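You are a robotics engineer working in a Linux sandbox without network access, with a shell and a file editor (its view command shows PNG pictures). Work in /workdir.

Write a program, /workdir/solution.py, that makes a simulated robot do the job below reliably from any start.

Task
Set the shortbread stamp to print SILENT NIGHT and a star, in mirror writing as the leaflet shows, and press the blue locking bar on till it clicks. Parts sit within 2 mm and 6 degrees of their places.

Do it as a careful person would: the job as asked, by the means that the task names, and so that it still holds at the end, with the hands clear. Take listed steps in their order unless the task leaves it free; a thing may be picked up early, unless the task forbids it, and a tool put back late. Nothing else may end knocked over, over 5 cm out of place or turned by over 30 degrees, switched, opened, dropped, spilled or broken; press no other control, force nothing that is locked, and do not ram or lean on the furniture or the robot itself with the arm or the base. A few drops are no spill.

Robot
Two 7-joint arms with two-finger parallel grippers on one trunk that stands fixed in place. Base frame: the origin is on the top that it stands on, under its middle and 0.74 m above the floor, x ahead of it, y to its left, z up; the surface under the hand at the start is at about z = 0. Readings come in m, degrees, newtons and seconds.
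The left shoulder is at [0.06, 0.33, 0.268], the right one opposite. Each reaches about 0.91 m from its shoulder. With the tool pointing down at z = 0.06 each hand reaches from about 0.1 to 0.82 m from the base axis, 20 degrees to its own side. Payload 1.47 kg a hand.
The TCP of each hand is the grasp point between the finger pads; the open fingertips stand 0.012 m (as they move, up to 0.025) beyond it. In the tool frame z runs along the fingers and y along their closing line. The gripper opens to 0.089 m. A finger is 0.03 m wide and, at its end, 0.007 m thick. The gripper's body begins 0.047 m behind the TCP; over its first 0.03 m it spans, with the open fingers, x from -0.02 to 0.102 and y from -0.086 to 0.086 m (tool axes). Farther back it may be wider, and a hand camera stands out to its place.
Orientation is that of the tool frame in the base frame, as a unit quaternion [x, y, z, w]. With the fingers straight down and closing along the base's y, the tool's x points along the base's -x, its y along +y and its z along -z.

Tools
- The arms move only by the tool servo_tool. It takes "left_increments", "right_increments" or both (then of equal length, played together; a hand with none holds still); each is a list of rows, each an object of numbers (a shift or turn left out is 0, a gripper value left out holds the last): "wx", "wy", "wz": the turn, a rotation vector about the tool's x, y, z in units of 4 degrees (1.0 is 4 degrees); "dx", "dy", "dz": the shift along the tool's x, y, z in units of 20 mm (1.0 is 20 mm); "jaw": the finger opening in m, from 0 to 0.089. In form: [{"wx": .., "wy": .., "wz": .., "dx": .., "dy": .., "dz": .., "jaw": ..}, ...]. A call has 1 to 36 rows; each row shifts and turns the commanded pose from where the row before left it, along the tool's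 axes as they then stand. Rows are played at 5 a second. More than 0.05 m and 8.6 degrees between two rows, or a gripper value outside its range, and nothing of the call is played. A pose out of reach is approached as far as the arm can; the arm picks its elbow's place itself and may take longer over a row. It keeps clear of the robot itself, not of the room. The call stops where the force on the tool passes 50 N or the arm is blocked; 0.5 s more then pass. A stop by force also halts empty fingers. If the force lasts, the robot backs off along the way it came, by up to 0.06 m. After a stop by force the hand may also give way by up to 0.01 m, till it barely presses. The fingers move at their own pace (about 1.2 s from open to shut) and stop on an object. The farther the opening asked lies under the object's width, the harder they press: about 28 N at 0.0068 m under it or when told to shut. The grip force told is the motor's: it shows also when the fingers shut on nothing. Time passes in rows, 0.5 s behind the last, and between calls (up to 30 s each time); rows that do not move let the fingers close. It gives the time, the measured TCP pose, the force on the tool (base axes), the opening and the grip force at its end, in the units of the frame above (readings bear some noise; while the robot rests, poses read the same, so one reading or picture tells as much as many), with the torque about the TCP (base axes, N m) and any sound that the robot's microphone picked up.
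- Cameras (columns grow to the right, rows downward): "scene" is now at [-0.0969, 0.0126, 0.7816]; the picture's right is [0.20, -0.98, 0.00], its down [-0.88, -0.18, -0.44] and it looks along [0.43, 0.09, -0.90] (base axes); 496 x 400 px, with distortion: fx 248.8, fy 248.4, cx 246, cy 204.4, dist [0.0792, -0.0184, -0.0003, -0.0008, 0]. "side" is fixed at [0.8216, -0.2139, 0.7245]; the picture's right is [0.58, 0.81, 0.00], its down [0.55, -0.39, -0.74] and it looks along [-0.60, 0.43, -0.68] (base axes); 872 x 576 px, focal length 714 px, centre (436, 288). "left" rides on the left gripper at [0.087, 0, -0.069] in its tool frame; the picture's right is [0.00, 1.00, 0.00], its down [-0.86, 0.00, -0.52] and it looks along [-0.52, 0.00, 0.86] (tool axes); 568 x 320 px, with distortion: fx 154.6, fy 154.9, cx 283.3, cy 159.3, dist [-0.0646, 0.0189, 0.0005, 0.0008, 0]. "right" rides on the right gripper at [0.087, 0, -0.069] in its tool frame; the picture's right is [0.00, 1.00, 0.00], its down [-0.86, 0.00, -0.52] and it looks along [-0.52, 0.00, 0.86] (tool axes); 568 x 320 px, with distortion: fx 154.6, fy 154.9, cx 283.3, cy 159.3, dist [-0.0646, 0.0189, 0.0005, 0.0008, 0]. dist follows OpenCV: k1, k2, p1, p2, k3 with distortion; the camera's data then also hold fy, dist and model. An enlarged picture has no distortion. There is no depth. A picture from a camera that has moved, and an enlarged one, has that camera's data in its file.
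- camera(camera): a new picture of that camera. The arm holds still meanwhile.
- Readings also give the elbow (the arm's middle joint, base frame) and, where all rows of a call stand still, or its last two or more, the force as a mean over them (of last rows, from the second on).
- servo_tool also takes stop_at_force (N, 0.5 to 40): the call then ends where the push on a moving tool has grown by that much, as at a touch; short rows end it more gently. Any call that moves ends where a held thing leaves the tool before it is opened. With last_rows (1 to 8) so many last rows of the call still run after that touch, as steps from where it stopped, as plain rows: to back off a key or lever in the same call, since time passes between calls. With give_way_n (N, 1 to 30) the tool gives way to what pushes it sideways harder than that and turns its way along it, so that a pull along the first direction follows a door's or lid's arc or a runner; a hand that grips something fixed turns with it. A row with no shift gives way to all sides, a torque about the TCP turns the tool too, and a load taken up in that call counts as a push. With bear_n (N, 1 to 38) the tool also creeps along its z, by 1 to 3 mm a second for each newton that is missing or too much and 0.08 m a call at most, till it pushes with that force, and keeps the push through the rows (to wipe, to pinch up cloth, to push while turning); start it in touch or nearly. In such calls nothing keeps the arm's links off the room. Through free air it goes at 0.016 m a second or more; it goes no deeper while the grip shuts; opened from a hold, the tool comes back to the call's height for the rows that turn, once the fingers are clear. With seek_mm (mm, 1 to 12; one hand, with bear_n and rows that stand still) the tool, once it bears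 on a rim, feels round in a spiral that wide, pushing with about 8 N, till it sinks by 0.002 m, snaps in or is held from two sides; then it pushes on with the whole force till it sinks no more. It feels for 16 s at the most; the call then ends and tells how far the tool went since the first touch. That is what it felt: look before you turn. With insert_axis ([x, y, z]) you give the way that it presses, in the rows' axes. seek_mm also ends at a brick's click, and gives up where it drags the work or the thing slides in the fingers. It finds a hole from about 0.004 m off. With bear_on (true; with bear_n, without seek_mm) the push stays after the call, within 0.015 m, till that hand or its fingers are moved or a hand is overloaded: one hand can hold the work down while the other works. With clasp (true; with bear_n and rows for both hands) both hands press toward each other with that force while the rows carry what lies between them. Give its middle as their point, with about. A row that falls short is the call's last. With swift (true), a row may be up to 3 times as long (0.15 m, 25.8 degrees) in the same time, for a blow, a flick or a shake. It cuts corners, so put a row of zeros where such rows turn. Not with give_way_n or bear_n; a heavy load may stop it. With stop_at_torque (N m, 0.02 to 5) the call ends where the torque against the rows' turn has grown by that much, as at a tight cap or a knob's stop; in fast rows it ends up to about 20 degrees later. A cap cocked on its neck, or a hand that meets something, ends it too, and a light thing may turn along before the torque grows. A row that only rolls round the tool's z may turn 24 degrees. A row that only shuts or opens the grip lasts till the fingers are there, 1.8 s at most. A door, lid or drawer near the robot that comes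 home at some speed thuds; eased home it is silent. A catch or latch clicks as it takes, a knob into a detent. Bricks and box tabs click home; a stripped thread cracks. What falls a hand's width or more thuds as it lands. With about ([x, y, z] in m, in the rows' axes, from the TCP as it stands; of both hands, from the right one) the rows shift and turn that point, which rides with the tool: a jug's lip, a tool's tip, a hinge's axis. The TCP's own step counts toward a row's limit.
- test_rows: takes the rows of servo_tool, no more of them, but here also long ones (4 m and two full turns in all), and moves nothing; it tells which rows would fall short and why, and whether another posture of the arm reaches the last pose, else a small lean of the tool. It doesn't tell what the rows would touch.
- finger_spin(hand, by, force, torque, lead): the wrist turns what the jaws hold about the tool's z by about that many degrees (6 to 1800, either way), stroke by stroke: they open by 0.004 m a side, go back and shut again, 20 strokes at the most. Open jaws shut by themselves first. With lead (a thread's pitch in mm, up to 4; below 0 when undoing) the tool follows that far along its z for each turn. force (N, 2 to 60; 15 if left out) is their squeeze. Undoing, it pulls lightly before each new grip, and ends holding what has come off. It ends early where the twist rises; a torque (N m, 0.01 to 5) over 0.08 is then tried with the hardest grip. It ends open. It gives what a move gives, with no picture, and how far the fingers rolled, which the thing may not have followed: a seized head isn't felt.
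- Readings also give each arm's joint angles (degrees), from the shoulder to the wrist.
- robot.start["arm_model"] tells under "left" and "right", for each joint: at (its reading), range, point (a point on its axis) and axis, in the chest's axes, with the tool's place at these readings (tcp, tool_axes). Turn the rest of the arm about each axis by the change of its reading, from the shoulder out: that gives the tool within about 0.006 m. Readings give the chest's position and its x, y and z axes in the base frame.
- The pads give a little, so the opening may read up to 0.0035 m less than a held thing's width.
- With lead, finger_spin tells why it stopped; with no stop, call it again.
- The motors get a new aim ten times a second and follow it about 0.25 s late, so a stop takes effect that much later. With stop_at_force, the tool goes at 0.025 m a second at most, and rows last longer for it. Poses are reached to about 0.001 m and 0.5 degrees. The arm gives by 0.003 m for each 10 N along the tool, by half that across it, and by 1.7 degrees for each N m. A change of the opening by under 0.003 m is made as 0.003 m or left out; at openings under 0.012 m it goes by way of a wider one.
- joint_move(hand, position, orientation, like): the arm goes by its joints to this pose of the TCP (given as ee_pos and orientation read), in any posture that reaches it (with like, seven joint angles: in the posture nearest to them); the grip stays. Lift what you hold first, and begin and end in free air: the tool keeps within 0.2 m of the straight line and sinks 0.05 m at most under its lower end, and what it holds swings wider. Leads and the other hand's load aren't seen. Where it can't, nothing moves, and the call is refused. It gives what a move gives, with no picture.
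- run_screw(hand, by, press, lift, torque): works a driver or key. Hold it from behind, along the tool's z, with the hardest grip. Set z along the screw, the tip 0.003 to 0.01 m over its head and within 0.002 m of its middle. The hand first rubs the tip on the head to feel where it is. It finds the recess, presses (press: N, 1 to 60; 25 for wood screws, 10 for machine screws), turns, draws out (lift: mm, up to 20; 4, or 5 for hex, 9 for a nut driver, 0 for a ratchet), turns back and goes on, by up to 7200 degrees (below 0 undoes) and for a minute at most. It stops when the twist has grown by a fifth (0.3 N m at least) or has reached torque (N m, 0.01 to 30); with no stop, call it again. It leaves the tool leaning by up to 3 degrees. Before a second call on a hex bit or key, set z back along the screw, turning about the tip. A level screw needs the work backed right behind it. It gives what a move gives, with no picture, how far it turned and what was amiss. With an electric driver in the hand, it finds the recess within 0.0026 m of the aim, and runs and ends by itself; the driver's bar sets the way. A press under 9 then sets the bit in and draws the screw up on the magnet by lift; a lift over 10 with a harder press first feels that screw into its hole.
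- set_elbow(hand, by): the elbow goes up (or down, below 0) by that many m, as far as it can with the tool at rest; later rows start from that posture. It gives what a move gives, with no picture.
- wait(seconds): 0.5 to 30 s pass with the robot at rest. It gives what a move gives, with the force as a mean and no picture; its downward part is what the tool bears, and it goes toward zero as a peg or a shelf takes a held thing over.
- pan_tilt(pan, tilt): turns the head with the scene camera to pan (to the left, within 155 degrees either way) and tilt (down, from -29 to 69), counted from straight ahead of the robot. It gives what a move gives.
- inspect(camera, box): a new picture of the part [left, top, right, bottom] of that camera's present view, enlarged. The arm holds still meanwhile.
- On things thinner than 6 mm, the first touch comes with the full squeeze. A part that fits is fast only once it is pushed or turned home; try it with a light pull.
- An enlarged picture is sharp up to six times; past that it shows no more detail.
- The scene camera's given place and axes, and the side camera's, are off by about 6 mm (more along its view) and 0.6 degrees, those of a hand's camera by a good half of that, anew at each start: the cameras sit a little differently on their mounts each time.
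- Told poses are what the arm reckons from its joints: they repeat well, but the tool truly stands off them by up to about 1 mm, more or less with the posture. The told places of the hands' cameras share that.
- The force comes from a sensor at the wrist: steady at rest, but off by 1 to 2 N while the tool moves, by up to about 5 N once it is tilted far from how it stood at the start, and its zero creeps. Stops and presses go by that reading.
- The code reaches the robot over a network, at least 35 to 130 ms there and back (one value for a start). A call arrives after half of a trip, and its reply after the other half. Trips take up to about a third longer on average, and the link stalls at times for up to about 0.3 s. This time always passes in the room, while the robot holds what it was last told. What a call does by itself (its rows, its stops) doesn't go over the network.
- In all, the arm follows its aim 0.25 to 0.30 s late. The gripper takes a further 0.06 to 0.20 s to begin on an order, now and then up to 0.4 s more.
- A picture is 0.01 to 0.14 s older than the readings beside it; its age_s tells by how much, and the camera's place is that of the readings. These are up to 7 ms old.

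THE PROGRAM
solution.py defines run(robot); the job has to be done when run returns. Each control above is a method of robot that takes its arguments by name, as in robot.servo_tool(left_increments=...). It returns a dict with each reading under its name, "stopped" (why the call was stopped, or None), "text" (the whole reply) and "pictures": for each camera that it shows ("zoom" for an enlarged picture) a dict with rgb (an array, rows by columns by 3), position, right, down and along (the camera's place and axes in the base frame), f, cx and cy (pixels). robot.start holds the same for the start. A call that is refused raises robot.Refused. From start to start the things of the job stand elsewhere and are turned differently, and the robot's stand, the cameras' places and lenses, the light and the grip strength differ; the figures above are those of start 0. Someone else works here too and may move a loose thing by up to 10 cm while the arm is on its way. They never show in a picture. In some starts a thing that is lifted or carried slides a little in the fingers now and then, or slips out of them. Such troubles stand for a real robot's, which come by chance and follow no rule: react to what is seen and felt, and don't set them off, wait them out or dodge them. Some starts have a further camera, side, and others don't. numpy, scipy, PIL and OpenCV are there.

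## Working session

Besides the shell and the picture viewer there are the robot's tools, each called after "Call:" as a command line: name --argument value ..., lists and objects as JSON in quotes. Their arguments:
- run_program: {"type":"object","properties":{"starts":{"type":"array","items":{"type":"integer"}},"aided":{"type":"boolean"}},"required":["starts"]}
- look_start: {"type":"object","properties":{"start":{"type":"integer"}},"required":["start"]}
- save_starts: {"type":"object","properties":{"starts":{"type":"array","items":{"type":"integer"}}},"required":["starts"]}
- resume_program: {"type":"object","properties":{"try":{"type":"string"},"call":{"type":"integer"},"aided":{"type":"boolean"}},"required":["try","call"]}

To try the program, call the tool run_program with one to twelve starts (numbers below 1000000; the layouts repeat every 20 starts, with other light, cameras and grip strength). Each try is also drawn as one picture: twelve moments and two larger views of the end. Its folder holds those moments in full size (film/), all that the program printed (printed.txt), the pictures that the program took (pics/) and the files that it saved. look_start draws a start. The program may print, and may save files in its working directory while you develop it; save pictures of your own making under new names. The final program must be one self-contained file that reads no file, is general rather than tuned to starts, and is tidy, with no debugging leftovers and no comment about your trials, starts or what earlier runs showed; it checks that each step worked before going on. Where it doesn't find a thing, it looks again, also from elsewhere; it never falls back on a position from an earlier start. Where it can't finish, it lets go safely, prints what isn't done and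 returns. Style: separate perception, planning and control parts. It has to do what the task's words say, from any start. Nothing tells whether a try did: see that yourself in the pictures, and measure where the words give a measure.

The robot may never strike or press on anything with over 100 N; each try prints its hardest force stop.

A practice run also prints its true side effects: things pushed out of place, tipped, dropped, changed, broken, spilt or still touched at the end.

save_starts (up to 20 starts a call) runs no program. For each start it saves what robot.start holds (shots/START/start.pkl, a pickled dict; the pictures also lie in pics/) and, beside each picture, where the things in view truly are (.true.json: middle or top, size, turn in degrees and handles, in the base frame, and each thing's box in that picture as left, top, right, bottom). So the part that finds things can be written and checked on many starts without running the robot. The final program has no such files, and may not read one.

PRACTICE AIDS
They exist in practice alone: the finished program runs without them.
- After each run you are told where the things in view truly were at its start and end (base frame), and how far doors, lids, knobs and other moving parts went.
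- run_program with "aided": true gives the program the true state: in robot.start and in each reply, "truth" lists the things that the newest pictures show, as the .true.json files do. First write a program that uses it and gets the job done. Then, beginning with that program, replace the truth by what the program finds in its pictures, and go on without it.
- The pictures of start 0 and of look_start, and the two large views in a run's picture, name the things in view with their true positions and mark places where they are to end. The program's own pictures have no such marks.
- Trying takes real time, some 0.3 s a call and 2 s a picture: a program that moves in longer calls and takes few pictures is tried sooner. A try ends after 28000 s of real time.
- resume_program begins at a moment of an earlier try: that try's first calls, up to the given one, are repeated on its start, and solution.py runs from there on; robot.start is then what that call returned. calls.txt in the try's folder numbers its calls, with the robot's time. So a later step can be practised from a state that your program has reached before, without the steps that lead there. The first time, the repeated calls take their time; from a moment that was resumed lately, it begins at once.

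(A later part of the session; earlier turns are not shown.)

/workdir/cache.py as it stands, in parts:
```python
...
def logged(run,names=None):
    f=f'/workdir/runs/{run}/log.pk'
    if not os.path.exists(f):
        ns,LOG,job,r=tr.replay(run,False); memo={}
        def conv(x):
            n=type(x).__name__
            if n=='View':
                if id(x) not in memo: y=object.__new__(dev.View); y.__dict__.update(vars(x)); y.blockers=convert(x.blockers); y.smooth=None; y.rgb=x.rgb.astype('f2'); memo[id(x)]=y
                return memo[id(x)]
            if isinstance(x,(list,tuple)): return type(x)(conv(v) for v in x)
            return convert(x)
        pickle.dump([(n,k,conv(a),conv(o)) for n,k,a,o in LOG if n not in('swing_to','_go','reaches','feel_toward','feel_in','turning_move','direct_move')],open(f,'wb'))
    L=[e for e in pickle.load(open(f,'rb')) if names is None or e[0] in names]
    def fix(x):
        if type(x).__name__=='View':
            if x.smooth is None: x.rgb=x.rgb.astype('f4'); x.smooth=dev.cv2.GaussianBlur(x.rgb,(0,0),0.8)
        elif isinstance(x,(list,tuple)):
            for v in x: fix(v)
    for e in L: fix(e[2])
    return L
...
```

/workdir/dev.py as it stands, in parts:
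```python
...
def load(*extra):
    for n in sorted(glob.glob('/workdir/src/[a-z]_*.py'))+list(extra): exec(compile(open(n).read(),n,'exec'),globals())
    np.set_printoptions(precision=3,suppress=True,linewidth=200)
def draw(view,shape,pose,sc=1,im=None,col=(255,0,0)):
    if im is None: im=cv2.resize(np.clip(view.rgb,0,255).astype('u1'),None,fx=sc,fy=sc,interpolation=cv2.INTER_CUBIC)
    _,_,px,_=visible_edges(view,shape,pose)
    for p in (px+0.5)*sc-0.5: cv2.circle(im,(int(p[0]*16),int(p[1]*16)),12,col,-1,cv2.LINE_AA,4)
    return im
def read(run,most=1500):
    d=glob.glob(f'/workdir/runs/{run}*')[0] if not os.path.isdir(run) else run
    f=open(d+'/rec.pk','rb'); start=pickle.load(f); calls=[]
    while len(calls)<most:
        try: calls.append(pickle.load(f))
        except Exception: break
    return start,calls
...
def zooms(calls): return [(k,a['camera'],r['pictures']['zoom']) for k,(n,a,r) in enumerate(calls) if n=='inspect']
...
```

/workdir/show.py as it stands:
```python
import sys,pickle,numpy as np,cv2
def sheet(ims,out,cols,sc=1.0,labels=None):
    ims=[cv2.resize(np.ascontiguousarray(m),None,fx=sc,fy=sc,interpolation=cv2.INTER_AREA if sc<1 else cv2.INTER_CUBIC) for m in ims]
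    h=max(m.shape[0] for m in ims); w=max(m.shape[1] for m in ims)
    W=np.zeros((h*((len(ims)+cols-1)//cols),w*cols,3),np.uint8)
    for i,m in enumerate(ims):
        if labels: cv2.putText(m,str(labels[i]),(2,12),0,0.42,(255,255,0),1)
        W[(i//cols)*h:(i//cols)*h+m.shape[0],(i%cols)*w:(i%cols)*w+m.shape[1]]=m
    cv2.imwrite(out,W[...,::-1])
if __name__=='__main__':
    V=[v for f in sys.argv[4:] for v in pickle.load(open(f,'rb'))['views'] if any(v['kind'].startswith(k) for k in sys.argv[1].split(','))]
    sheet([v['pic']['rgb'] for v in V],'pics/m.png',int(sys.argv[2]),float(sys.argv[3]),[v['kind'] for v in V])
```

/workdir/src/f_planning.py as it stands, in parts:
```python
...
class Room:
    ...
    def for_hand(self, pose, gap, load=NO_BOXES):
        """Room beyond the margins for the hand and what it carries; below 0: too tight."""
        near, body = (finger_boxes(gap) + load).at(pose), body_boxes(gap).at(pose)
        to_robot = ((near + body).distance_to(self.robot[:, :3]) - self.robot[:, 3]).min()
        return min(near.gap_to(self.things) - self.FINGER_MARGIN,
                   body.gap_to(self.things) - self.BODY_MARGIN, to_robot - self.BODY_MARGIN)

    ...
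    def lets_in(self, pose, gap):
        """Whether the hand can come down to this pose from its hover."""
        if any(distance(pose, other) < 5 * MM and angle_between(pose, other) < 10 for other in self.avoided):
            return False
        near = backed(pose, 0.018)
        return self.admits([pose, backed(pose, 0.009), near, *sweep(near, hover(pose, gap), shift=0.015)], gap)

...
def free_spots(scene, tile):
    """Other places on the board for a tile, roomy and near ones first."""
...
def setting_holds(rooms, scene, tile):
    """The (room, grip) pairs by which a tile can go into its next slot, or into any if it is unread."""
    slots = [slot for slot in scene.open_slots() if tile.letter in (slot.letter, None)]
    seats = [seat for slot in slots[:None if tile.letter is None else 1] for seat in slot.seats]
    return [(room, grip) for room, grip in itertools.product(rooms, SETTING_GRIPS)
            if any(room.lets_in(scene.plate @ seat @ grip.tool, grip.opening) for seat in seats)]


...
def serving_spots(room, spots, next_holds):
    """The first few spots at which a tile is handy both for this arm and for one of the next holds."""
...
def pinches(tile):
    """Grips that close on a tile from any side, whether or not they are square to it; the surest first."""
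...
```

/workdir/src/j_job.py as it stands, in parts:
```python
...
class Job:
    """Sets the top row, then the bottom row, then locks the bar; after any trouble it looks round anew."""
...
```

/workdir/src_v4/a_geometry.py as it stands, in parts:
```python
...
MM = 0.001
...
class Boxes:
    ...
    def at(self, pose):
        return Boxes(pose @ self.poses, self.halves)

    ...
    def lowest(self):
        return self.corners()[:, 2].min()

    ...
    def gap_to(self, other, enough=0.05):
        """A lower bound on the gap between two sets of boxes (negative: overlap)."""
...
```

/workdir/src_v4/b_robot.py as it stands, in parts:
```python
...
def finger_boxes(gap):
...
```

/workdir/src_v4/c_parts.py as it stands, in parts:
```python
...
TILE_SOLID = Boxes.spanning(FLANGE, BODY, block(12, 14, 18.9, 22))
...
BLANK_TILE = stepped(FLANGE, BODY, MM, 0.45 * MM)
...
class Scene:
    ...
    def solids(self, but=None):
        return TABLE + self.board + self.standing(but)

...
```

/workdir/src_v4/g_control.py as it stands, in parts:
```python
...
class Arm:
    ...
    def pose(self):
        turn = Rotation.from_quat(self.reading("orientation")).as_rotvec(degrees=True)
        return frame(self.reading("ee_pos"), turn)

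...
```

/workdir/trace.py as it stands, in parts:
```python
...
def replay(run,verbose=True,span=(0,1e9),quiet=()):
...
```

Call:
run_program --starts '[301,303,308,312,318,319,302,317]'

```text
start 301: the program ran to its end; ended at 1255 s after 755 calls; force stops 0; side effects: none; picture: runs/026_start301/film.png
truly, at the start (base frame, m): stamp plate middle [0.237, -0.055, 0.024], turned -133.0 degrees; letter s tile middle [0.376, -0.385, 0.021], turned 21.0 degrees; letter i tile middle [0.343, 0.2, 0.021], turned 125.0 degrees; letter l tile middle [0.293, 0.252, 0.021], turned 36.0 degrees; letter e tile middle [0.413, 0.159, 0.021], turned -136.0 degrees; letter n tile middle [0.19, -0.251, 0.021], turned 72.0 degrees; letter t tile middle [0.348, 0.097, 0.021], turned -18.0 degrees; letter n tile middle [0.237, -0.373, 0.021], turned -162.0 degrees; letter i tile middle [0.274, 0.2, 0.021], turned -171.0 degrees; letter g tile middle [0.388, -0.224, 0.021], turned -10.0 degrees; letter h tile middle [0.217, 0.158, 0.021], turned -116.0 degrees; letter t tile middle [0.248, 0.11, 0.021], turned 144.0 degrees; star tile middle [0.386, -0.326, 0.021], turned 10.0 degrees; locking bar middle [0.396, -0.059, 0.025], turned -91.0 degrees; letter j tile middle [0.327, -0.198, 0.021], turned -177.0 degrees; letter y tile middle [0.263, -0.312, 0.021], turned -12.0 degrees
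truly, at the end (base frame, m): stamp plate middle [0.235, -0.056, 0.024], turned -132.0 degrees; letter s tile middle [0.214, -0.132, 0.031], turned 47.0 degrees; letter i tile middle [0.234, -0.112, 0.031], turned 48.0 degrees; letter l tile middle [0.252, -0.091, 0.031], turned -132.0 degrees; letter e tile middle [0.271, -0.07, 0.031], turned -132.0 degrees; letter n tile middle [0.29, -0.049, 0.031], turned 47.0 degrees; letter t tile middle [0.309, -0.029, 0.031], turned -132.0 degrees; letter n tile middle [0.161, -0.083, 0.031], turned 48.0 degrees; letter i tile middle [0.18, -0.063, 0.031], turned -133.0 degrees; letter g tile middle [0.199, -0.042, 0.031], turned -132.0 degrees; letter h tile middle [0.219, 0.009, 0.036], turned -29.0 degrees; letter t tile middle [0.242, -0.023, 0.036], turned -124.0 degrees; star tile middle [0.256, 0.02, 0.031], turned 48.0 degrees; locking bar middle [0.396, -0.059, 0.025], turned -91.0 degrees; letter y tile middle [0.263, -0.312, 0.021], turned -12.0 degrees; letter o tile middle [0.265, -0.196, 0.021], turned -173.0 degrees
Trouble: DROP.
Trouble: DROP.
Trouble: DROP.
Trouble: DROP.
Trouble: DROP.
Trouble: a tile is not where it was.
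Trouble: DROP.
Trouble: no way was found to set T H.
Trouble: the fingers did not get hold of the part.
Trouble: no way was found to set T H.
Trouble: no way was found to set T H.
Trouble: no way was found to set T H.
Trouble: a tile is not where it was.
Trouble: no way was found to set T H.
Not done: the bar is not locked. Tiles that are not set: T H.
wall 2173 cpu 316

start 303: the program ran to its end; ended at 1215 s after 751 calls; force stops 0; side effects: none; picture: runs/026_start303/film.png
truly, at the start (base frame, m): stamp plate middle [0.244, 0.012, 0.024], turned 4.0 degrees; letter s tile middle [0.148, -0.118, 0.015], turned -87.0 degrees; letter i tile middle [0.176, 0.302, 0.021], turned -164.0 degrees; letter l tile middle [0.262, 0.191, 0.021], turned 62.0 degrees; letter e tile middle [0.415, 0.241, 0.021], turned -126.0 degrees; letter n tile middle [0.424, -0.229, 0.021], turned -79.0 degrees; letter t tile middle [0.406, 0.165, 0.021], turned 98.0 degrees; letter n tile middle [0.374, -0.19, 0.021], turned 175.0 degrees; letter i tile middle [0.317, 0.296, 0.021], turned -34.0 degrees; letter g tile middle [0.43, -0.086, 0.021], turned -12.0 degrees; letter h tile middle [0.336, 0.376, 0.021], turned 105.0 degrees; letter t tile middle [0.275, 0.388, 0.021], turned -108.0 degrees; star tile middle [0.227, -0.125, 0.021], turned 171.0 degrees; locking bar middle [0.4, 0.051, 0.025], turned -91.0 degrees; shortbread stamp leaflet middle [0.578, -0.026, 0.133], turned -89.0 degrees; letter j tile middle [0.33, -0.088, 0.021], turned -177.0 degrees
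truly, at the end (base frame, m): stamp plate middle [0.244, 0.012, 0.024], turned 4.0 degrees; letter s tile middle [0.311, 0.052, 0.031], turned 4.0 degrees; letter i tile middle [0.288, -0.021, 0.031], turned -176.0 degrees; letter l tile middle [0.255, 0.049, 0.031], turned 4.0 degrees; letter e tile middle [0.228, 0.047, 0.031], turned 4.0 degrees; letter n tile middle [0.317, -0.019, 0.031], turned -176.0 degrees; letter t tile middle [0.205, -0.026, 0.031], turned 4.0 degrees; letter n tile middle [0.199, 0.045, 0.031], turned -176.0 degrees; letter i tile middle [0.283, 0.051, 0.031], turned 4.0 degrees; letter g tile middle [0.261, -0.023, 0.031], turned 4.0 degrees; letter h tile middle [0.233, -0.025, 0.031], turned 4.0 degrees; letter t tile middle [0.172, 0.043, 0.031], turned 4.0 degrees; star tile middle [0.177, -0.029, 0.031], turned -176.0 degrees; locking bar middle [0.244, 0.012, 0.033], turned 4.0 degrees; letter y tile middle [0.266, -0.202, 0.021], turned -12.0 degrees
Trouble: DROP.
Trouble: DROP.
Trouble: DROP.
Trouble: DROP.
Trouble: DROP.
Trouble: the left arm did not get through: stopped (left hand): the held thing left the tool; the commanded pose is now the measured one.
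free None [ 0.313 -0.085  0.02 ] 99
The stamp is set and its bar has clicked home.
wall 2165 cpu 198

start 308: the program ran to its end; ended at 811 s after 550 calls; force stops 0; side effects: none; picture: runs/026_start308/film.png
truly, at the start (base frame, m): stamp plate middle [0.265, 0.1, 0.024], turned -90.0 degrees; letter s tile middle [0.213, -0.196, 0.021], turned -179.0 degrees; letter i tile middle [0.183, 0.246, 0.021], turned 9.0 degrees; letter l tile middle [0.262, 0.354, 0.021], turned 133.0 degrees; letter e tile middle [0.417, 0.242, 0.021], turned 125.0 degrees; letter n tile middle [0.167, -0.015, 0.021], turned -155.0 degrees; letter t tile middle [0.412, 0.293, 0.021], turned -106.0 degrees; letter n tile middle [0.169, -0.097, 0.021], turned 111.0 degrees; letter i tile middle [0.318, 0.429, 0.021], turned 153.0 degrees; letter g tile middle [0.295, -0.099, 0.021], turned 40.0 degrees; letter h tile middle [0.175, 0.368, 0.021], turned 25.0 degrees; letter t tile middle [0.24, 0.449, 0.021], turned -18.0 degrees; star tile middle [0.32, -0.148, 0.021], turned -14.0 degrees; locking bar middle [0.4, 0.1, 0.025], turned -90.0 degrees; letter j tile middle [0.334, -0.04, 0.021], turned -175.0 degrees; letter o tile middle [0.272, -0.04, 0.021], turned -172.0 degrees
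truly, at the end (base frame, m): stamp plate middle [0.266, 0.1, 0.024], turned -90.0 degrees; letter s tile middle [0.302, 0.03, 0.031], turned -90.0 degrees; letter i tile middle [0.23, 0.058, 0.031], turned -90.0 degrees; letter l tile middle [0.301, 0.086, 0.031], turned -90.0 degrees; letter e tile middle [0.302, 0.114, 0.031], turned -90.0 degrees; letter n tile middle [0.229, 0.03, 0.031], turned 90.0 degrees; letter t tile middle [0.302, 0.17, 0.031], turned -90.0 degrees; letter n tile middle [0.302, 0.142, 0.031], turned 90.0 degrees; letter i tile middle [0.302, 0.058, 0.031], turned 90.0 degrees; letter g tile middle [0.23, 0.086, 0.031], turned -90.0 degrees; letter h tile middle [0.229, 0.114, 0.031], turned -90.0 degrees; letter t tile middle [0.23, 0.142, 0.031], turned -90.0 degrees; star tile middle [0.23, 0.17, 0.031], turned 90.0 degrees; locking bar middle [0.266, 0.1, 0.033], turned -90.0 degrees; letter y tile middle [0.272, -0.156, 0.021], turned -10.0 degrees
Trouble: DROP.
Trouble: DROP.
Trouble: DROP.
Trouble: a tile is not where it was.
The stamp is set and its bar has clicked home.
wall 1371 cpu 115

start 312: the program ran to its end; ended at 1305 s after 823 calls; force stops 0; side effects: none; picture: runs/026_start312/film.png
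truly, at the start (base frame, m): stamp plate middle [0.254, 0.008, 0.024], turned -90.0 degrees; letter s tile middle [0.411, -0.248, 0.021], turned 118.0 degrees; letter i tile middle [0.261, 0.141, 0.021], turned 168.0 degrees; letter l tile middle [0.161, 0.239, 0.021], turned 64.0 degrees; letter e tile middle [0.352, 0.116, 0.021], turned 7.0 degrees; letter n tile middle [0.223, -0.223, 0.021], turned -169.0 degrees; letter t tile middle [0.407, 0.151, 0.021], turned 125.0 degrees; letter n tile middle [0.16, -0.285, 0.021], turned 107.0 degrees; letter i tile middle [0.302, 0.257, 0.021], turned 101.0 degrees; letter g tile middle [0.415, -0.183, 0.021], turned -103.0 degrees; letter h tile middle [0.257, 0.184, 0.021], turned -121.0 degrees; letter t tile middle [0.298, 0.329, 0.021], turned -2.0 degrees; star tile middle [0.254, -0.177, 0.021], turned 104.0 degrees; locking bar middle [0.389, 0.008, 0.025], turned -90.0 degrees; letter j tile middle [0.323, -0.132, 0.021], turned -175.0 degrees; shortbread stamp leaflet middle [0.556, 0.035, 0.133], turned -92.0 degrees
truly, at the end (base frame, m): stamp plate middle [0.254, 0.008, 0.024], turned -90.0 degrees; letter s tile middle [0.291, -0.062, 0.031], turned -90.0 degrees; letter i tile middle [0.269, 0.064, 0.04], turned -176.0 degrees; letter l tile middle [0.29, -0.006, 0.031], turned -90.0 degrees; letter e tile middle [0.29, 0.022, 0.031], turned -90.0 degrees; letter n tile middle [0.29, 0.05, 0.031], turned -90.0 degrees; letter t tile middle [0.218, 0.05, 0.031], turned -90.0 degrees; letter n tile middle [0.218, -0.063, 0.031], turned 90.0 degrees; letter i tile middle [0.29, -0.034, 0.031], turned 90.0 degrees; letter g tile middle [0.218, -0.006, 0.031], turned -90.0 degrees; letter h tile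 middle [0.218, 0.021, 0.031], turned 90.0 degrees; letter t tile middle [0.29, 0.078, 0.031], turned -90.0 degrees; star tile middle [0.218, 0.078, 0.031], turned 90.0 degrees; locking bar middle [0.389, 0.008, 0.025], turned -90.0 degrees; letter y tile middle [0.261, -0.248, 0.021], turned -10.0 degrees
Trouble: DROP.
Trouble: DROP.
Trouble: DROP.
Trouble: DROP.
Trouble: DROP.
Trouble: DROP.
Trouble: no way was found to set I.
Trouble: no way was found to set I.
Trouble: no way was found to set I.
Trouble: no way was found to set I.
Trouble: no way was found to set I.
Trouble: no way was found to set I.
Trouble: no way was found to set I.
Trouble: no way was found to set I.
Not done: the bar is not locked. Tiles that are not set: I.
wall 2210 cpu 284

start 318: the program ran to its end; ended at 814 s after 563 calls; force stops 0; side effects: none; picture: runs/026_start318/film.png
truly, at the start (base frame, m): stamp plate middle [0.224, -0.057, 0.024], turned 151.0 degrees; letter s tile middle [0.388, -0.312, 0.021], turned 175.0 degrees; letter i tile middle [0.393, 0.18, 0.021], turned -126.0 degrees; letter l tile middle [0.316, 0.223, 0.021], turned -8.0 degrees; letter e tile middle [0.31, 0.137, 0.021], turned -78.0 degrees; letter n tile middle [0.262, -0.252, 0.021], turned -130.0 degrees; letter t tile middle [0.422, 0.12, 0.021], turned -62.0 degrees; letter n tile middle [0.331, -0.34, 0.021], turned 9.0 degrees; letter i tile middle [0.326, 0.181, 0.021], turned -69.0 degrees; letter g tile middle [0.433, -0.216, 0.021], turned 64.0 degrees; letter h tile middle [0.208, 0.1, 0.021], turned 131.0 degrees; letter t tile middle [0.183, 0.212, 0.021], turned -169.0 degrees; star tile middle [0.205, -0.361, 0.021], turned -27.0 degrees; locking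 bar middle [0.4, -0.05, 0.025], turned -90.0 degrees; shortbread stamp leaflet middle [0.567, 0.02, 0.133], turned -90.0 degrees; letter j tile middle [0.334, -0.19, 0.021], turned -175.0 degrees
truly, at the end (base frame, m): stamp plate middle [0.224, -0.057, 0.024], turned 151.0 degrees; letter s tile middle [0.145, -0.054, 0.031], turned 151.0 degrees; letter i tile middle [0.169, -0.068, 0.031], turned 151.0 degrees; letter l tile middle [0.194, -0.082, 0.031], turned 151.0 degrees; letter e tile middle [0.219, -0.095, 0.031], turned 151.0 degrees; letter n tile middle [0.18, 0.008, 0.031], turned 151.0 degrees; letter t tile middle [0.268, -0.122, 0.031], turned 151.0 degrees; letter n tile middle [0.244, -0.109, 0.031], turned 151.0 degrees; letter i tile middle [0.033, -0.332, 0.011], turned -8.0 degrees; letter g tile middle [0.229, -0.018, 0.031], turned 151.0 degrees; letter h tile middle [0.254, -0.032, 0.031], turned 151.0 degrees; letter t tile middle [0.278, -0.045, 0.031], turned 151.0 degrees; star tile middle [0.118, -0.285, 0.011], turned -75.0 degrees; locking bar middle [0.4, -0.05, 0.025], turned -90.0 degrees; letter y tile middle [0.272, -0.306, 0.021], turned -10.0 degrees; letter o tile middle [0.272, -0.19, 0.021], turned -172.0 degrees
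Trouble: DROP.
Trouble: DROP.
Trouble: DROP.
Trouble: DROP.
Trouble: DROP.
Trouble: no way was found to set * I.
Trouble: no way was found to set * I.
Trouble: no way was found to set * I.
Trouble: no way was found to set * I.
Trouble: no way was found to set * I.
Trouble: no way was found to set * I.
Trouble: no way was found to set * I.
Not done: the bar is not locked. Tiles that are not set: * I.
wall 1444 cpu 156

start 319: the program ran to its end; ended at 755 s after 499 calls; force stops 0; side effects: none; picture: runs/026_start319/film.png
truly, at the start (base frame, m): stamp plate middle [0.265, 0.05, 0.024], turned -91.0 degrees; letter s tile middle [0.215, -0.193, 0.021], turned 126.0 degrees; letter i tile middle [0.133, -0.067, 0.01], turned -177.0 degrees; letter l tile middle [0.252, 0.381, 0.021], turned -116.0 degrees; letter e tile middle [0.353, 0.246, 0.021], turned -157.0 degrees; letter n tile middle [0.37, -0.216, 0.021], turned 97.0 degrees; letter t tile middle [0.344, -0.138, 0.021], turned 120.0 degrees; letter n tile middle [0.418, -0.224, 0.021], turned -142.0 degrees; letter i tile middle [0.298, 0.285, 0.021], turned -176.0 degrees; letter g tile middle [0.414, -0.092, 0.021], turned -129.0 degrees; letter h tile middle [0.31, 0.365, 0.021], turned 72.0 degrees; letter t tile middle [0.224, 0.28, 0.021], turned -107.0 degrees; star tile middle [0.188, -0.241, 0.021], turned -45.0 degrees; locking bar middle [0.4, 0.048, 0.025], turned -91.0 degrees; shortbread stamp leaflet middle [0.584, 0.051, 0.133], turned -89.0 degrees; letter j tile middle [0.331, -0.091, 0.021], turned -177.0 degrees
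truly, at the end (base frame, m): stamp plate middle [0.266, 0.049, 0.024], turned -92.0 degrees; letter s tile middle [0.3, -0.022, 0.031], turned 88.0 degrees; letter i tile middle [0.229, 0.008, 0.031], turned -91.0 degrees; letter l tile middle [0.301, 0.034, 0.031], turned -92.0 degrees; letter e tile middle [0.302, 0.061, 0.031], turned -91.0 degrees; letter n tile middle [0.228, -0.021, 0.031], turned 89.0 degrees; letter t tile middle [0.304, 0.118, 0.031], turned -91.0 degrees; letter n tile middle [0.302, 0.089, 0.031], turned -92.0 degrees; letter i tile middle [0.301, 0.006, 0.031], turned 88.0 degrees; letter g tile middle [0.229, 0.035, 0.031], turned -91.0 degrees; letter h tile middle [0.23, 0.064, 0.031], turned 89.0 degrees; letter t tile middle [0.231, 0.091, 0.031], turned -92.0 degrees; star tile middle [0.232, 0.119, 0.031], turned 89.0 degrees; locking bar middle [0.266, 0.049, 0.033], turned -92.0 degrees; letter y tile middle [0.267, -0.206, 0.021], turned -11.0 degrees
Trouble: DROP.
Trouble: a tile is not where it was.
Trouble: DROP.
The stamp is set and its bar has clicked home.
wall 1310 cpu 94

start 302: the program ran to its end; ended at 1408 s after 904 calls; force stops 0; side effects: none; picture: runs/026_start302/film.png
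truly, at the start (base frame, m): stamp plate middle [0.265, 0.05, 0.024], turned -90.0 degrees; letter s tile middle [0.132, -0.17, 0.011], turned 79.0 degrees; letter i tile middle [0.34, 0.361, 0.021], turned 170.0 degrees; letter l tile middle [0.248, 0.18, 0.021], turned 67.0 degrees; letter e tile middle [0.401, 0.262, 0.021], turned -11.0 degrees; letter n tile middle [0.257, -0.161, 0.021], turned 31.0 degrees; letter t tile middle [0.383, -0.068, 0.021], turned 21.0 degrees; letter n tile middle [0.271, -0.269, 0.021], turned 137.0 degrees; letter i tile middle [0.224, 0.312, 0.021], turned -111.0 degrees; letter g tile middle [0.303, -0.164, 0.021], turned -96.0 degrees; letter h tile middle [0.316, 0.292, 0.021], turned -79.0 degrees; letter t tile middle [0.171, -0.037, 0.021], turned 122.0 degrees; star tile middle [0.392, -0.205, 0.021], turned 55.0 degrees; locking bar middle [0.411, 0.13, 0.022], turned 76.0 degrees; letter j tile middle [0.334, -0.09, 0.021], turned -175.0 degrees; letter y tile middle [0.272, -0.206, 0.021], turned -10.0 degrees
truly, at the end (base frame, m): stamp plate middle [0.265, 0.048, 0.024], turned -90.0 degrees; letter s tile middle [0.302, -0.022, 0.031], turned -90.0 degrees; letter i tile middle [0.301, 0.006, 0.031], turned -90.0 degrees; letter l tile middle [0.301, 0.034, 0.031], turned -89.0 degrees; letter e tile middle [0.301, 0.063, 0.031], turned -90.0 degrees; letter n tile middle [0.23, -0.022, 0.031], turned 91.0 degrees; letter t tile middle [0.229, 0.089, 0.031], turned -89.0 degrees; letter n tile middle [0.301, 0.09, 0.031], turned 90.0 degrees; letter i tile middle [0.229, 0.005, 0.031], turned -90.0 degrees; letter g tile middle [0.229, 0.034, 0.031], turned -89.0 degrees; letter h tile middle [0.229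, 0.062, 0.031], turned 90.0 degrees; letter t tile middle [0.301, 0.118, 0.031], turned -90.0 degrees; star tile middle [0.229, 0.118, 0.031], turned 91.0 degrees; locking bar middle [0.265, 0.048, 0.033], turned 90.0 degrees; letter y tile middle [0.272, -0.206, 0.021], turned -10.0 degrees
Trouble: DROP.
Trouble: DROP.
Trouble: DROP.
Trouble: DROP.
Trouble: the fingers did not get hold of the part.
Trouble: DROP.
Trouble: a tile is not where it was.
Trouble: DROP.
Trouble: DROP.
Trouble: a tile is not where it was.
Trouble: DROP.
The stamp is set and its bar has clicked home.
wall 2598 cpu 266

start 317: the program ran to its end; ended at 1060 s after 616 calls; force stops 0; side effects: none; picture: runs/026_start317/film.png
truly, at the start (base frame, m): stamp plate middle [0.252, 0.002, 0.024], turned 3.0 degrees; letter s tile middle [0.227, -0.159, 0.021], turned 24.0 degrees; letter i tile middle [0.415, 0.255, 0.021], turned 93.0 degrees; letter l tile middle [0.278, 0.132, 0.021], turned -115.0 degrees; letter e tile middle [0.471, 0.146, 0.011], turned -94.0 degrees; letter n tile middle [0.349, -0.326, 0.021], turned -175.0 degrees; letter t tile middle [0.407, 0.162, 0.021], turned -163.0 degrees; letter n tile middle [0.29, -0.345, 0.021], turned 68.0 degrees; letter i tile middle [0.364, 0.271, 0.021], turned 81.0 degrees; letter g tile middle [0.436, -0.155, 0.021], turned -135.0 degrees; letter h tile middle [0.251, 0.311, 0.021], turned -133.0 degrees; letter t tile middle [0.234, 0.153, 0.021], turned 98.0 degrees; star tile middle [0.203, -0.291, 0.021], turned 87.0 degrees; locking bar middle [0.4, 0.0, 0.025], turned -90.0 degrees; letter j tile middle [0.334, -0.14, 0.021], turned -175.0 degrees; letter o tile middle [0.272, -0.14,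 0.021], turned -172.0 degrees
truly, at the end (base frame, m): stamp plate middle [0.252, 0.002, 0.024], turned 3.0 degrees; letter s tile middle [0.319, 0.042, 0.031], turned 4.0 degrees; letter i tile middle [0.29, 0.125, 0.021], turned -60.0 degrees; letter l tile middle [0.264, 0.039, 0.031], turned 3.0 degrees; letter e tile middle [0.189, 0.024, 0.048], turned -88.0 degrees; letter n tile middle [0.306, -0.193, 0.021], turned -150.0 degrees; letter t tile middle [0.006, 0.093, 0.011], turned -174.0 degrees; letter n tile middle [0.208, 0.036, 0.031], turned -176.0 degrees; letter i tile middle [0.292, 0.04, 0.031], turned 3.0 degrees; letter g tile middle [0.436, -0.155, 0.021], turned -135.0 degrees; letter h tile middle [0.251, 0.311, 0.021], turned -133.0 degrees; letter t tile middle [0.18, 0.034, 0.031], turned 3.0 degrees; star tile middle [0.203, -0.291, 0.021], turned 87.0 degrees; locking bar middle [0.401, 0.0, 0.025], turned -90.0 degrees; letter y tile middle [0.272, -0.256, 0.021], turned -10.0 degrees
Trouble: DROP.
Trouble: DROP.
Trouble: DROP.
Trouble: DROP.
free None [ 0.361 -0.024  0.022] 180
Trouble: no way was found to set T E.
Trouble: no way was found to set T E.
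Trouble: no way was found to set T E.
Trouble: no way was found to set T E.
Trouble: no way was found to set T E.
Trouble: no way was found to set T E.
Trouble: no way was found to set T E.
Not done: the bar is not locked. Tiles that are not set: T E * T H G I N.
wall 1823 cpu 205
```

```bash
cd /workdir; cat > lastviews.py <<'E'
"""lastviews.py RUN...: the last review pair and the examine views of the last round."""
import dev; dev.load(); from dev import *
ims=[];labs=[]
for run in sys.argv[1:]:
    start,calls=read(run); Zs=zooms(calls)
    # last block of six-in-a-row
    ks=[k for k,_,_ in Zs]; starts=[i for i in range(len(ks)-5) if ks[i+5]-ks[i]==5 and (i==0 or ks[i-1]!=ks[i]-1)]
    a,b=starts[-2],starts[-1]
    pick=Zs[a-2:a]+Zs[b+6:][:6]
    for k,c,p in pick: ims.append(p['rgb']); labs.append(f'{run[-3:]} {k}')
    while len(ims)%4: ims.append(np.zeros((10,10,3),'u1')); labs.append('')
sheet(ims,'pics/m.png',4,0.7,labs)
E
python3 lastviews.py 026_start301 026_start312 026_start317
```

```text
(no output)
```

View /workdir/pics/m.png

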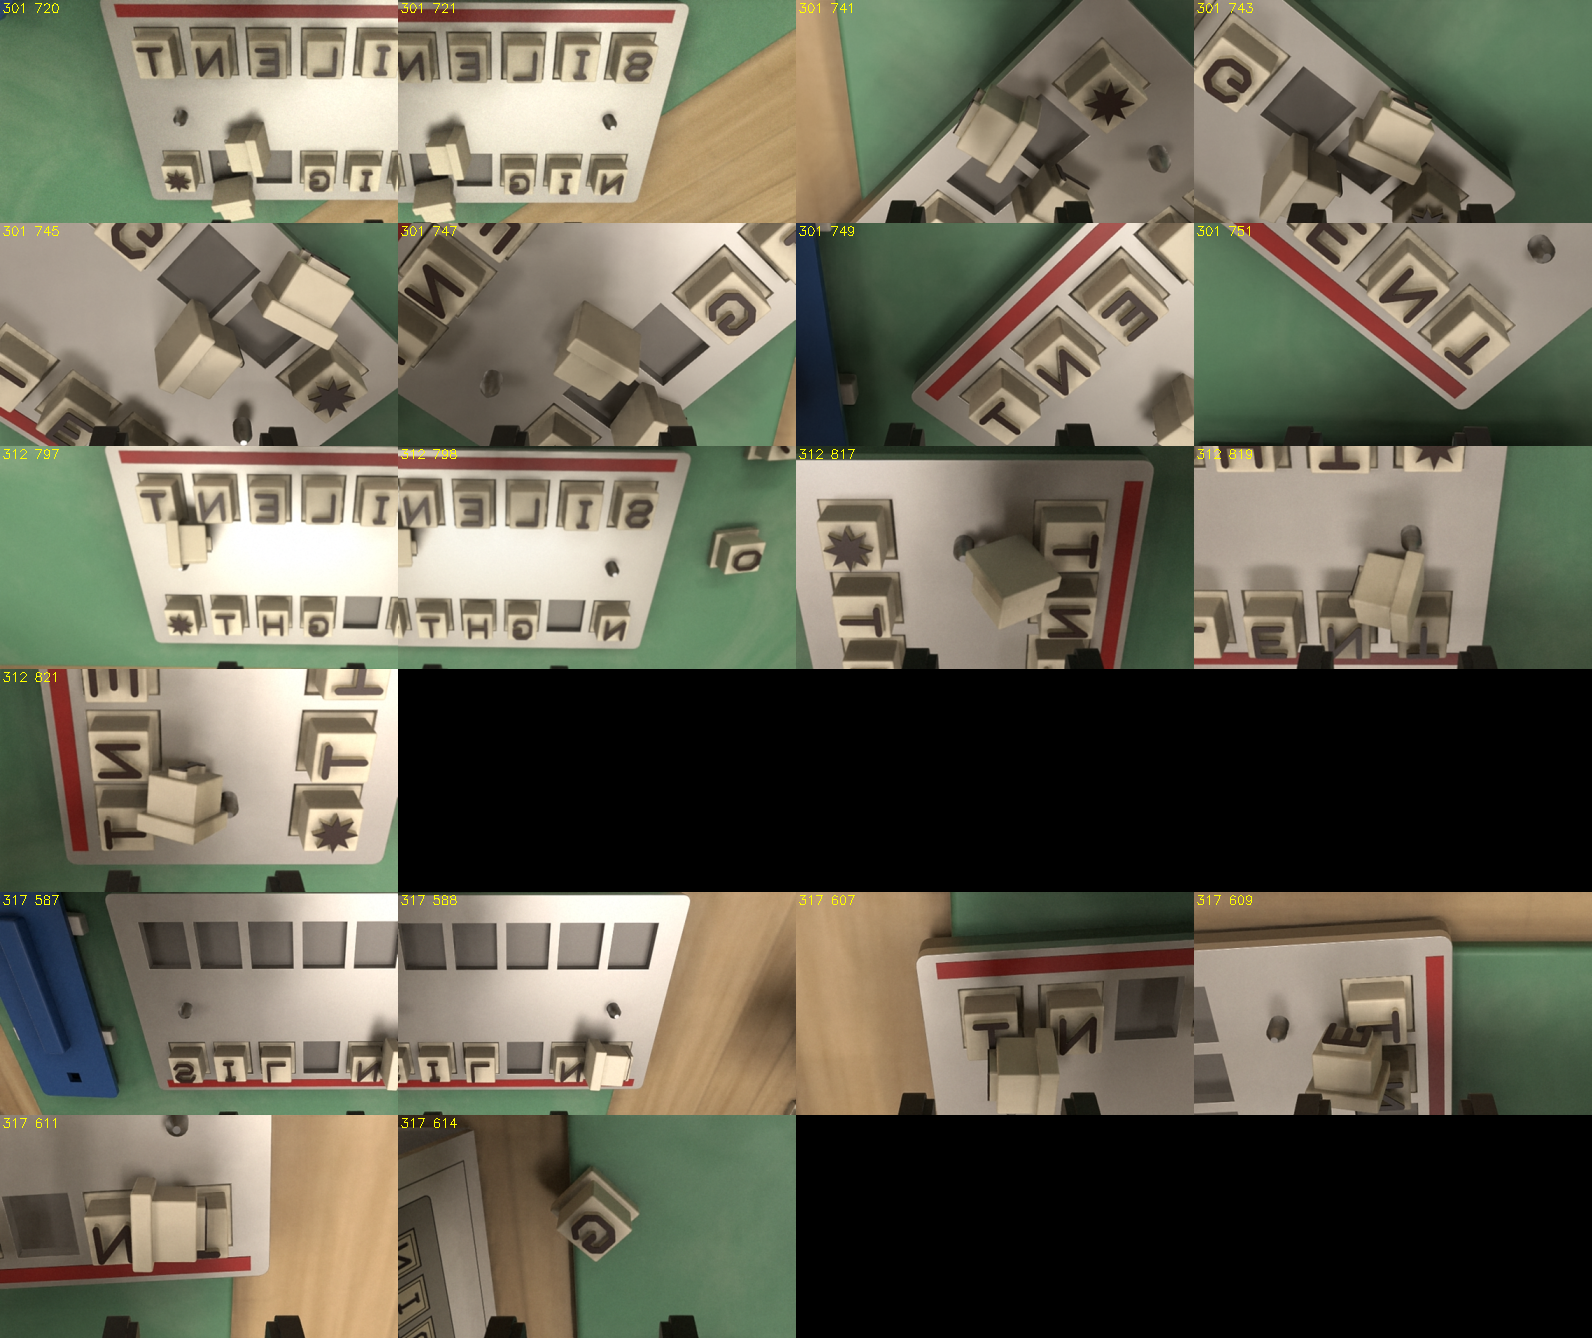

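```bash
cd /workdir; cat > mklog.py <<'E'
import sys, dev; dev.load(); import cache
for r in sys.argv[1:]: cache.logged(r,())
E
python3 - <<'E'
s=open('/workdir/cache.py').read()
s=s.replace("ns,LOG,job,r=tr.replay(run,False)","import contextlib\n        with open(f'/workdir/runs/{run}/trace.txt','w') as fo, contextlib.redirect_stdout(fo): ns,LOG,job,r=tr.replay(run,True,quiet=('direct_move',))\n        pass")
open('/workdir/cache.py','w').write(s)
E
(python3 mklog.py 026_start301 026_start318 026_start303 026_start308 > /tmp/l1.txt 2>&1 &); (python3 mklog.py 026_start312 026_start317 026_start302 026_start319 > /tmp/l2.txt 2>&1 &) ; sleep 575; ls runs/026*/log.pk; cat /tmp/l1.txt /tmp/l2.txt
```

```text
runs/026_start301/log.pk
runs/026_start312/log.pk
```

```bash
cd /workdir; grep -E "study|>>>|find_tiles|turning|track_tile" runs/026_start301/trace.txt | awk '$1>400' | cut -c1-175 | head -70; echo; grep -E "study|>>>|find_tiles|turning|track_tile" runs/026_start312/trace.txt | tail -22 | cut -c1-175
```

```text
413  629s find_tiles JNOTY doubtful [(219, 6), (317, -129)] clutter 3
417  648s study_tile [ 318. -129.   22.] -> None (310 -125 21.7 | h-32 t98)
421  659s study_tile [219.   6.  22.] -> None
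423  666s study_tile [219.   6.  22.] -> None
423  666s turning_move None (310 -125 21.7 | h-32 t98) pick (332 -138 44 | y151 r-0 p-8) w19 down (306 -122 47 | y150 r0 p60) tile (316 -127 15.5 | h150 t30)
425  673s track_tile None (310 -125 21.7 | h-32 t98) [ 0.1 -0.5  0. ]
441  696s track_tile G (311 -125 10.0 | h150 t0) [-0.2 -0.1  0.3]
456  717s turning_move N (238 -371 10.0 | h17 t0) pick (245 -369 44 | y17 r-0 p15) w19 down (316 -357 44 | y30 r0 p15) tile (310 -360 10.0 | h30 t0)
458  722s track_tile N (238 -371 10.0 | h17 t0) [-1.6 -0.7  0.7]
472  740s track_tile N (310 -360 10.0 | h30 t0) [-0.1 -0.   0.1]
486  758s turning_move T (351 -69 10.0 | h150 t0) pick (344 -65 42 | y150 r0 p0) w19 down (313 -126 42 | y150 r0 p-0) tile (320 -130 10.0 | h150 t0)
488  761s track_tile T (351 -69 10.0 | h150 t0) [-0.1  0.   0.5]
502  778s track_tile T (320 -130 10.0 | h150 t0) [-0.1  0.1  0.3]
509  788s >>> Trouble: DROP.
530  806s find_tiles JOY doubtful [(218, 7), (240, -24), (310, -56)] clutter 3
534  821s study_tile [219.   7.  22.] -> None (228 3 36.2 | h144 t100)
538  828s study_tile [241. -25.  22.] -> None (237 -32 33.8 | h56 t99)
542  834s study_tile [310. -56.  22.] -> None
544  843s study_tile [310. -56.  22.] -> None
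544  843s turning_move None (228 3 36.2 | h144 t100) None
544  843s turning_move None (237 -32 33.8 | h56 t99) None
544  843s turning_move None (237 -32 33.8 | h56 t99) None
544  843s turning_move None (228 3 36.2 | h144 t100) None
544  843s turning_move None (228 3 36.2 | h144 t100) None
544  843s turning_move None (237 -32 33.8 | h56 t99) None
544  843s turning_move None (237 -32 33.8 | h56 t99) None
544  843s turning_move None (228 3 36.2 | h144 t100) None
544  843s >>> Trouble: no way was found to set T H.
563  868s find_tiles JOY doubtful [(218, 6), (241, -26)] clutter 3
567  882s study_tile [242. -26.  22.] -> None
569  888s study_tile [242. -26.  22.] -> None
573  896s study_tile [219.   6.  22.] -> None (230 3 34.4 | h151 t100)
573  896s turning_move None (230 3 34.4 | h151 t100) pick (207 16 56 | y-29 r-0 p-10) w19 down (308 66 47 | y-60 r0 p60) tile (303 76 15.5 | h-60 t30)
575  902s track_tile None (230 3 34.4 | h151 t100) [-0.5  0.6  0. ]
580  908s >>> Trouble: the fingers did not get hold of the part.
601  928s find_tiles JOY doubtful [(218, 7), (241, -25), (306, -58)] clutter 3
605  942s study_tile [219.   7.  22.] -> None (229 2 35.3 | h136 t99)
609  950s study_tile [241. -25.  22.] -> None (237 -32 34.2 | h56 t99)
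613  957s study_tile [307. -59.  22.] -> None
615  967s study_tile [307. -59.  22.] -> None
615  967s turning_move None (229 2 35.3 | h136 t99) None
615  967s turning_move None (237 -32 34.2 | h56 t99) None
615  967s turning_move None (237 -32 34.2 | h56 t99) None
615  967s turning_move None (229 2 35.3 | h136 t99) None
615  967s turning_move None (229 2 35.3 | h136 t99) None
615  967s turning_move None (237 -32 34.2 | h56 t99) None
615  967s turning_move None (237 -32 34.2 | h56 t99) None
615  967s turning_move None (229 2 35.3 | h136 t99) None
615  967s >>> Trouble: no way was found to set T H.
635  996s find_tiles JOY doubtful [(219, 8), (240, -24), (311, -54)] clutter 3
639 1011s study_tile [311. -55.  22.] -> None
641 1016s study_tile [311. -55.  22.] -> None
645 1024s study_tile [241. -25.  22.] -> None
647 1033s study_tile [241. -25.  22.] -> None (237 -31 34.4 | h-127 t99)
651 1045s study_tile [219.   8.  22.] -> None
653 1050s study_tile [219.   8.  22.] -> None (229 4 35.5 | h151 t99)
653 1050s turning_move None (237 -31 34.4 | h-127 t99) None
653 1050s turning_move None (229 4 35.5 | h151 t99) None
653 1050s turning_move None (229 4 35.5 | h151 t99) None
653 1050s turning_move None (237 -31 34.4 | h-127 t99) None
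653 1050s turning_move None (237 -31 34.4 | h-127 t99) None
653 1050s turning_move None (229 4 35.5 | h151 t99) None
653 1050s turning_move None (229 4 35.5 | h151 t99) None
653 1050s turning_move None (237 -31 34.4 | h-127 t99) None
653 1050s >>> Trouble: no way was found to set T H.
672 1074s find_tiles JOY doubtful [(218, 6), (241, -26), (297, -70)] clutter 2
676 1089s study_tile [219.   6.  22.] -> None (229 3 35.5 | h146 t99)
680 1096s study_tile [241. -26.  22.] -> None (237 -32 33.1 | h56 t100)
684 1103s study_tile [298. -70.  22.] -> None
686 1113s study_tile [298. -70.  22.] -> None

692 1088s >>> Trouble: no way was found to set I.
712 1109s find_tiles JOY doubtful [(264, 65)] clutter 2
716 1123s study_tile [265.  66.  22.] -> None
718 1129s study_tile [265.  66.  22.] -> None
718 1129s >>> Trouble: no way was found to set I.
738 1152s find_tiles JOY doubtful [(264, 66)] clutter 4
742 1166s study_tile [265.  67.  22.] -> None
744 1171s study_tile [265.  67.  22.] -> None
744 1171s >>> Trouble: no way was found to set I.
764 1192s find_tiles JOY doubtful [(264, 64)] clutter 3
768 1208s study_tile [265.  64.  22.] -> None
770 1213s study_tile [265.  64.  22.] -> None
770 1213s >>> Trouble: no way was found to set I.
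790 1234s find_tiles JOY doubtful [(265, 64)] clutter 3
794 1250s study_tile [265.  65.  22.] -> None
796 1256s study_tile [265.  65.  22.] -> None
796 1256s >>> Trouble: no way was found to set I.
816 1278s find_tiles JOY doubtful [(264, 66)] clutter 3
820 1293s study_tile [264.  67.  22.] -> None
822 1299s study_tile [264.  67.  22.] -> None
822 1299s >>> Trouble: no way was found to set I.
823 1305s >>> Not done: the bar is not locked. Tiles that are not set: I.
```

```bash
cd /workdir; ls runs/026*/log.pk; cat > t_301.py <<'E'
import dev; dev.load(); from dev import *
import cache
L=cache.logged('026_start301',('study_tile',))
got=[(k,a,o) for n,k,a,o in L if k in (605,609)]
scene=got[1][1][2]; scene.tiles=[t for t in scene.tiles if t.letter]+[g[2] for g in got]
start=read('026_start301',0)[0]
class R: pass
R.start=start; R.Refused=Exception
job=Job(R); job.scene.__dict__.update(vars(scene)); s=job.scene
print(s.clutter.poses[:,:3,3],s.clutter.halves)
for tile in s.tiles[-2:]:
    print(tile.middle,TILE_SOLID.at(tile.pose).lowest())
    for arm in job.cell.arms:
        room=job.cell.room(arm,s.solids(but=tile)); n=[0,0,0]
        for g in pinches(tile):
            T=tile.pose@g.tool
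            if finger_boxes(g.opening).at(T).gap_to(room.things)>2.2*MM:
                n[0]+=1
                if room.for_hand(T,g.opening)>0.7*MM:
                    n[1]+=1
                    if n[1]<60: n[2]+=room.lets_in(T,g.opening)
        rooms=[job.cell.room(a,s.solids(but=tile)) for a in job.cell.arms]
        nh=setting_holds(rooms,s,tile)
        print(arm.name,n,'holds',len(nh),'spots',len(serving_spots(room,free_spots(s,tile),nh)))
ims=[draw(v,BLANK_TILE,o.pose,1) for k,a,o in got for v in a[0]]
sheet(ims,'pics/m.png',2,1)
E
python3 t_301.py
```

```text
runs/026_start301/log.pk
runs/026_start312/log.pk
runs/026_start318/log.pk
[[ 0.367 -0.092  0.014]
 [ 0.424 -0.093  0.014]
 [ 0.37  -0.023  0.014]] [[0.005 0.003 0.004]
 [0.005 0.003 0.004]
 [0.006 0.003 0.004]]
[0.22  0.007 0.034] 0.023128718463793545
right [123, 123, np.int64(57)] holds 0 spots 0
left [123, 123, np.int64(59)] holds 0 spots 0
[ 0.242 -0.024  0.033] 0.022429127930694445
right [447, 447, np.int64(59)] holds 0 spots 0
left [447, 447, np.int64(50)] holds 0 spots 0
```

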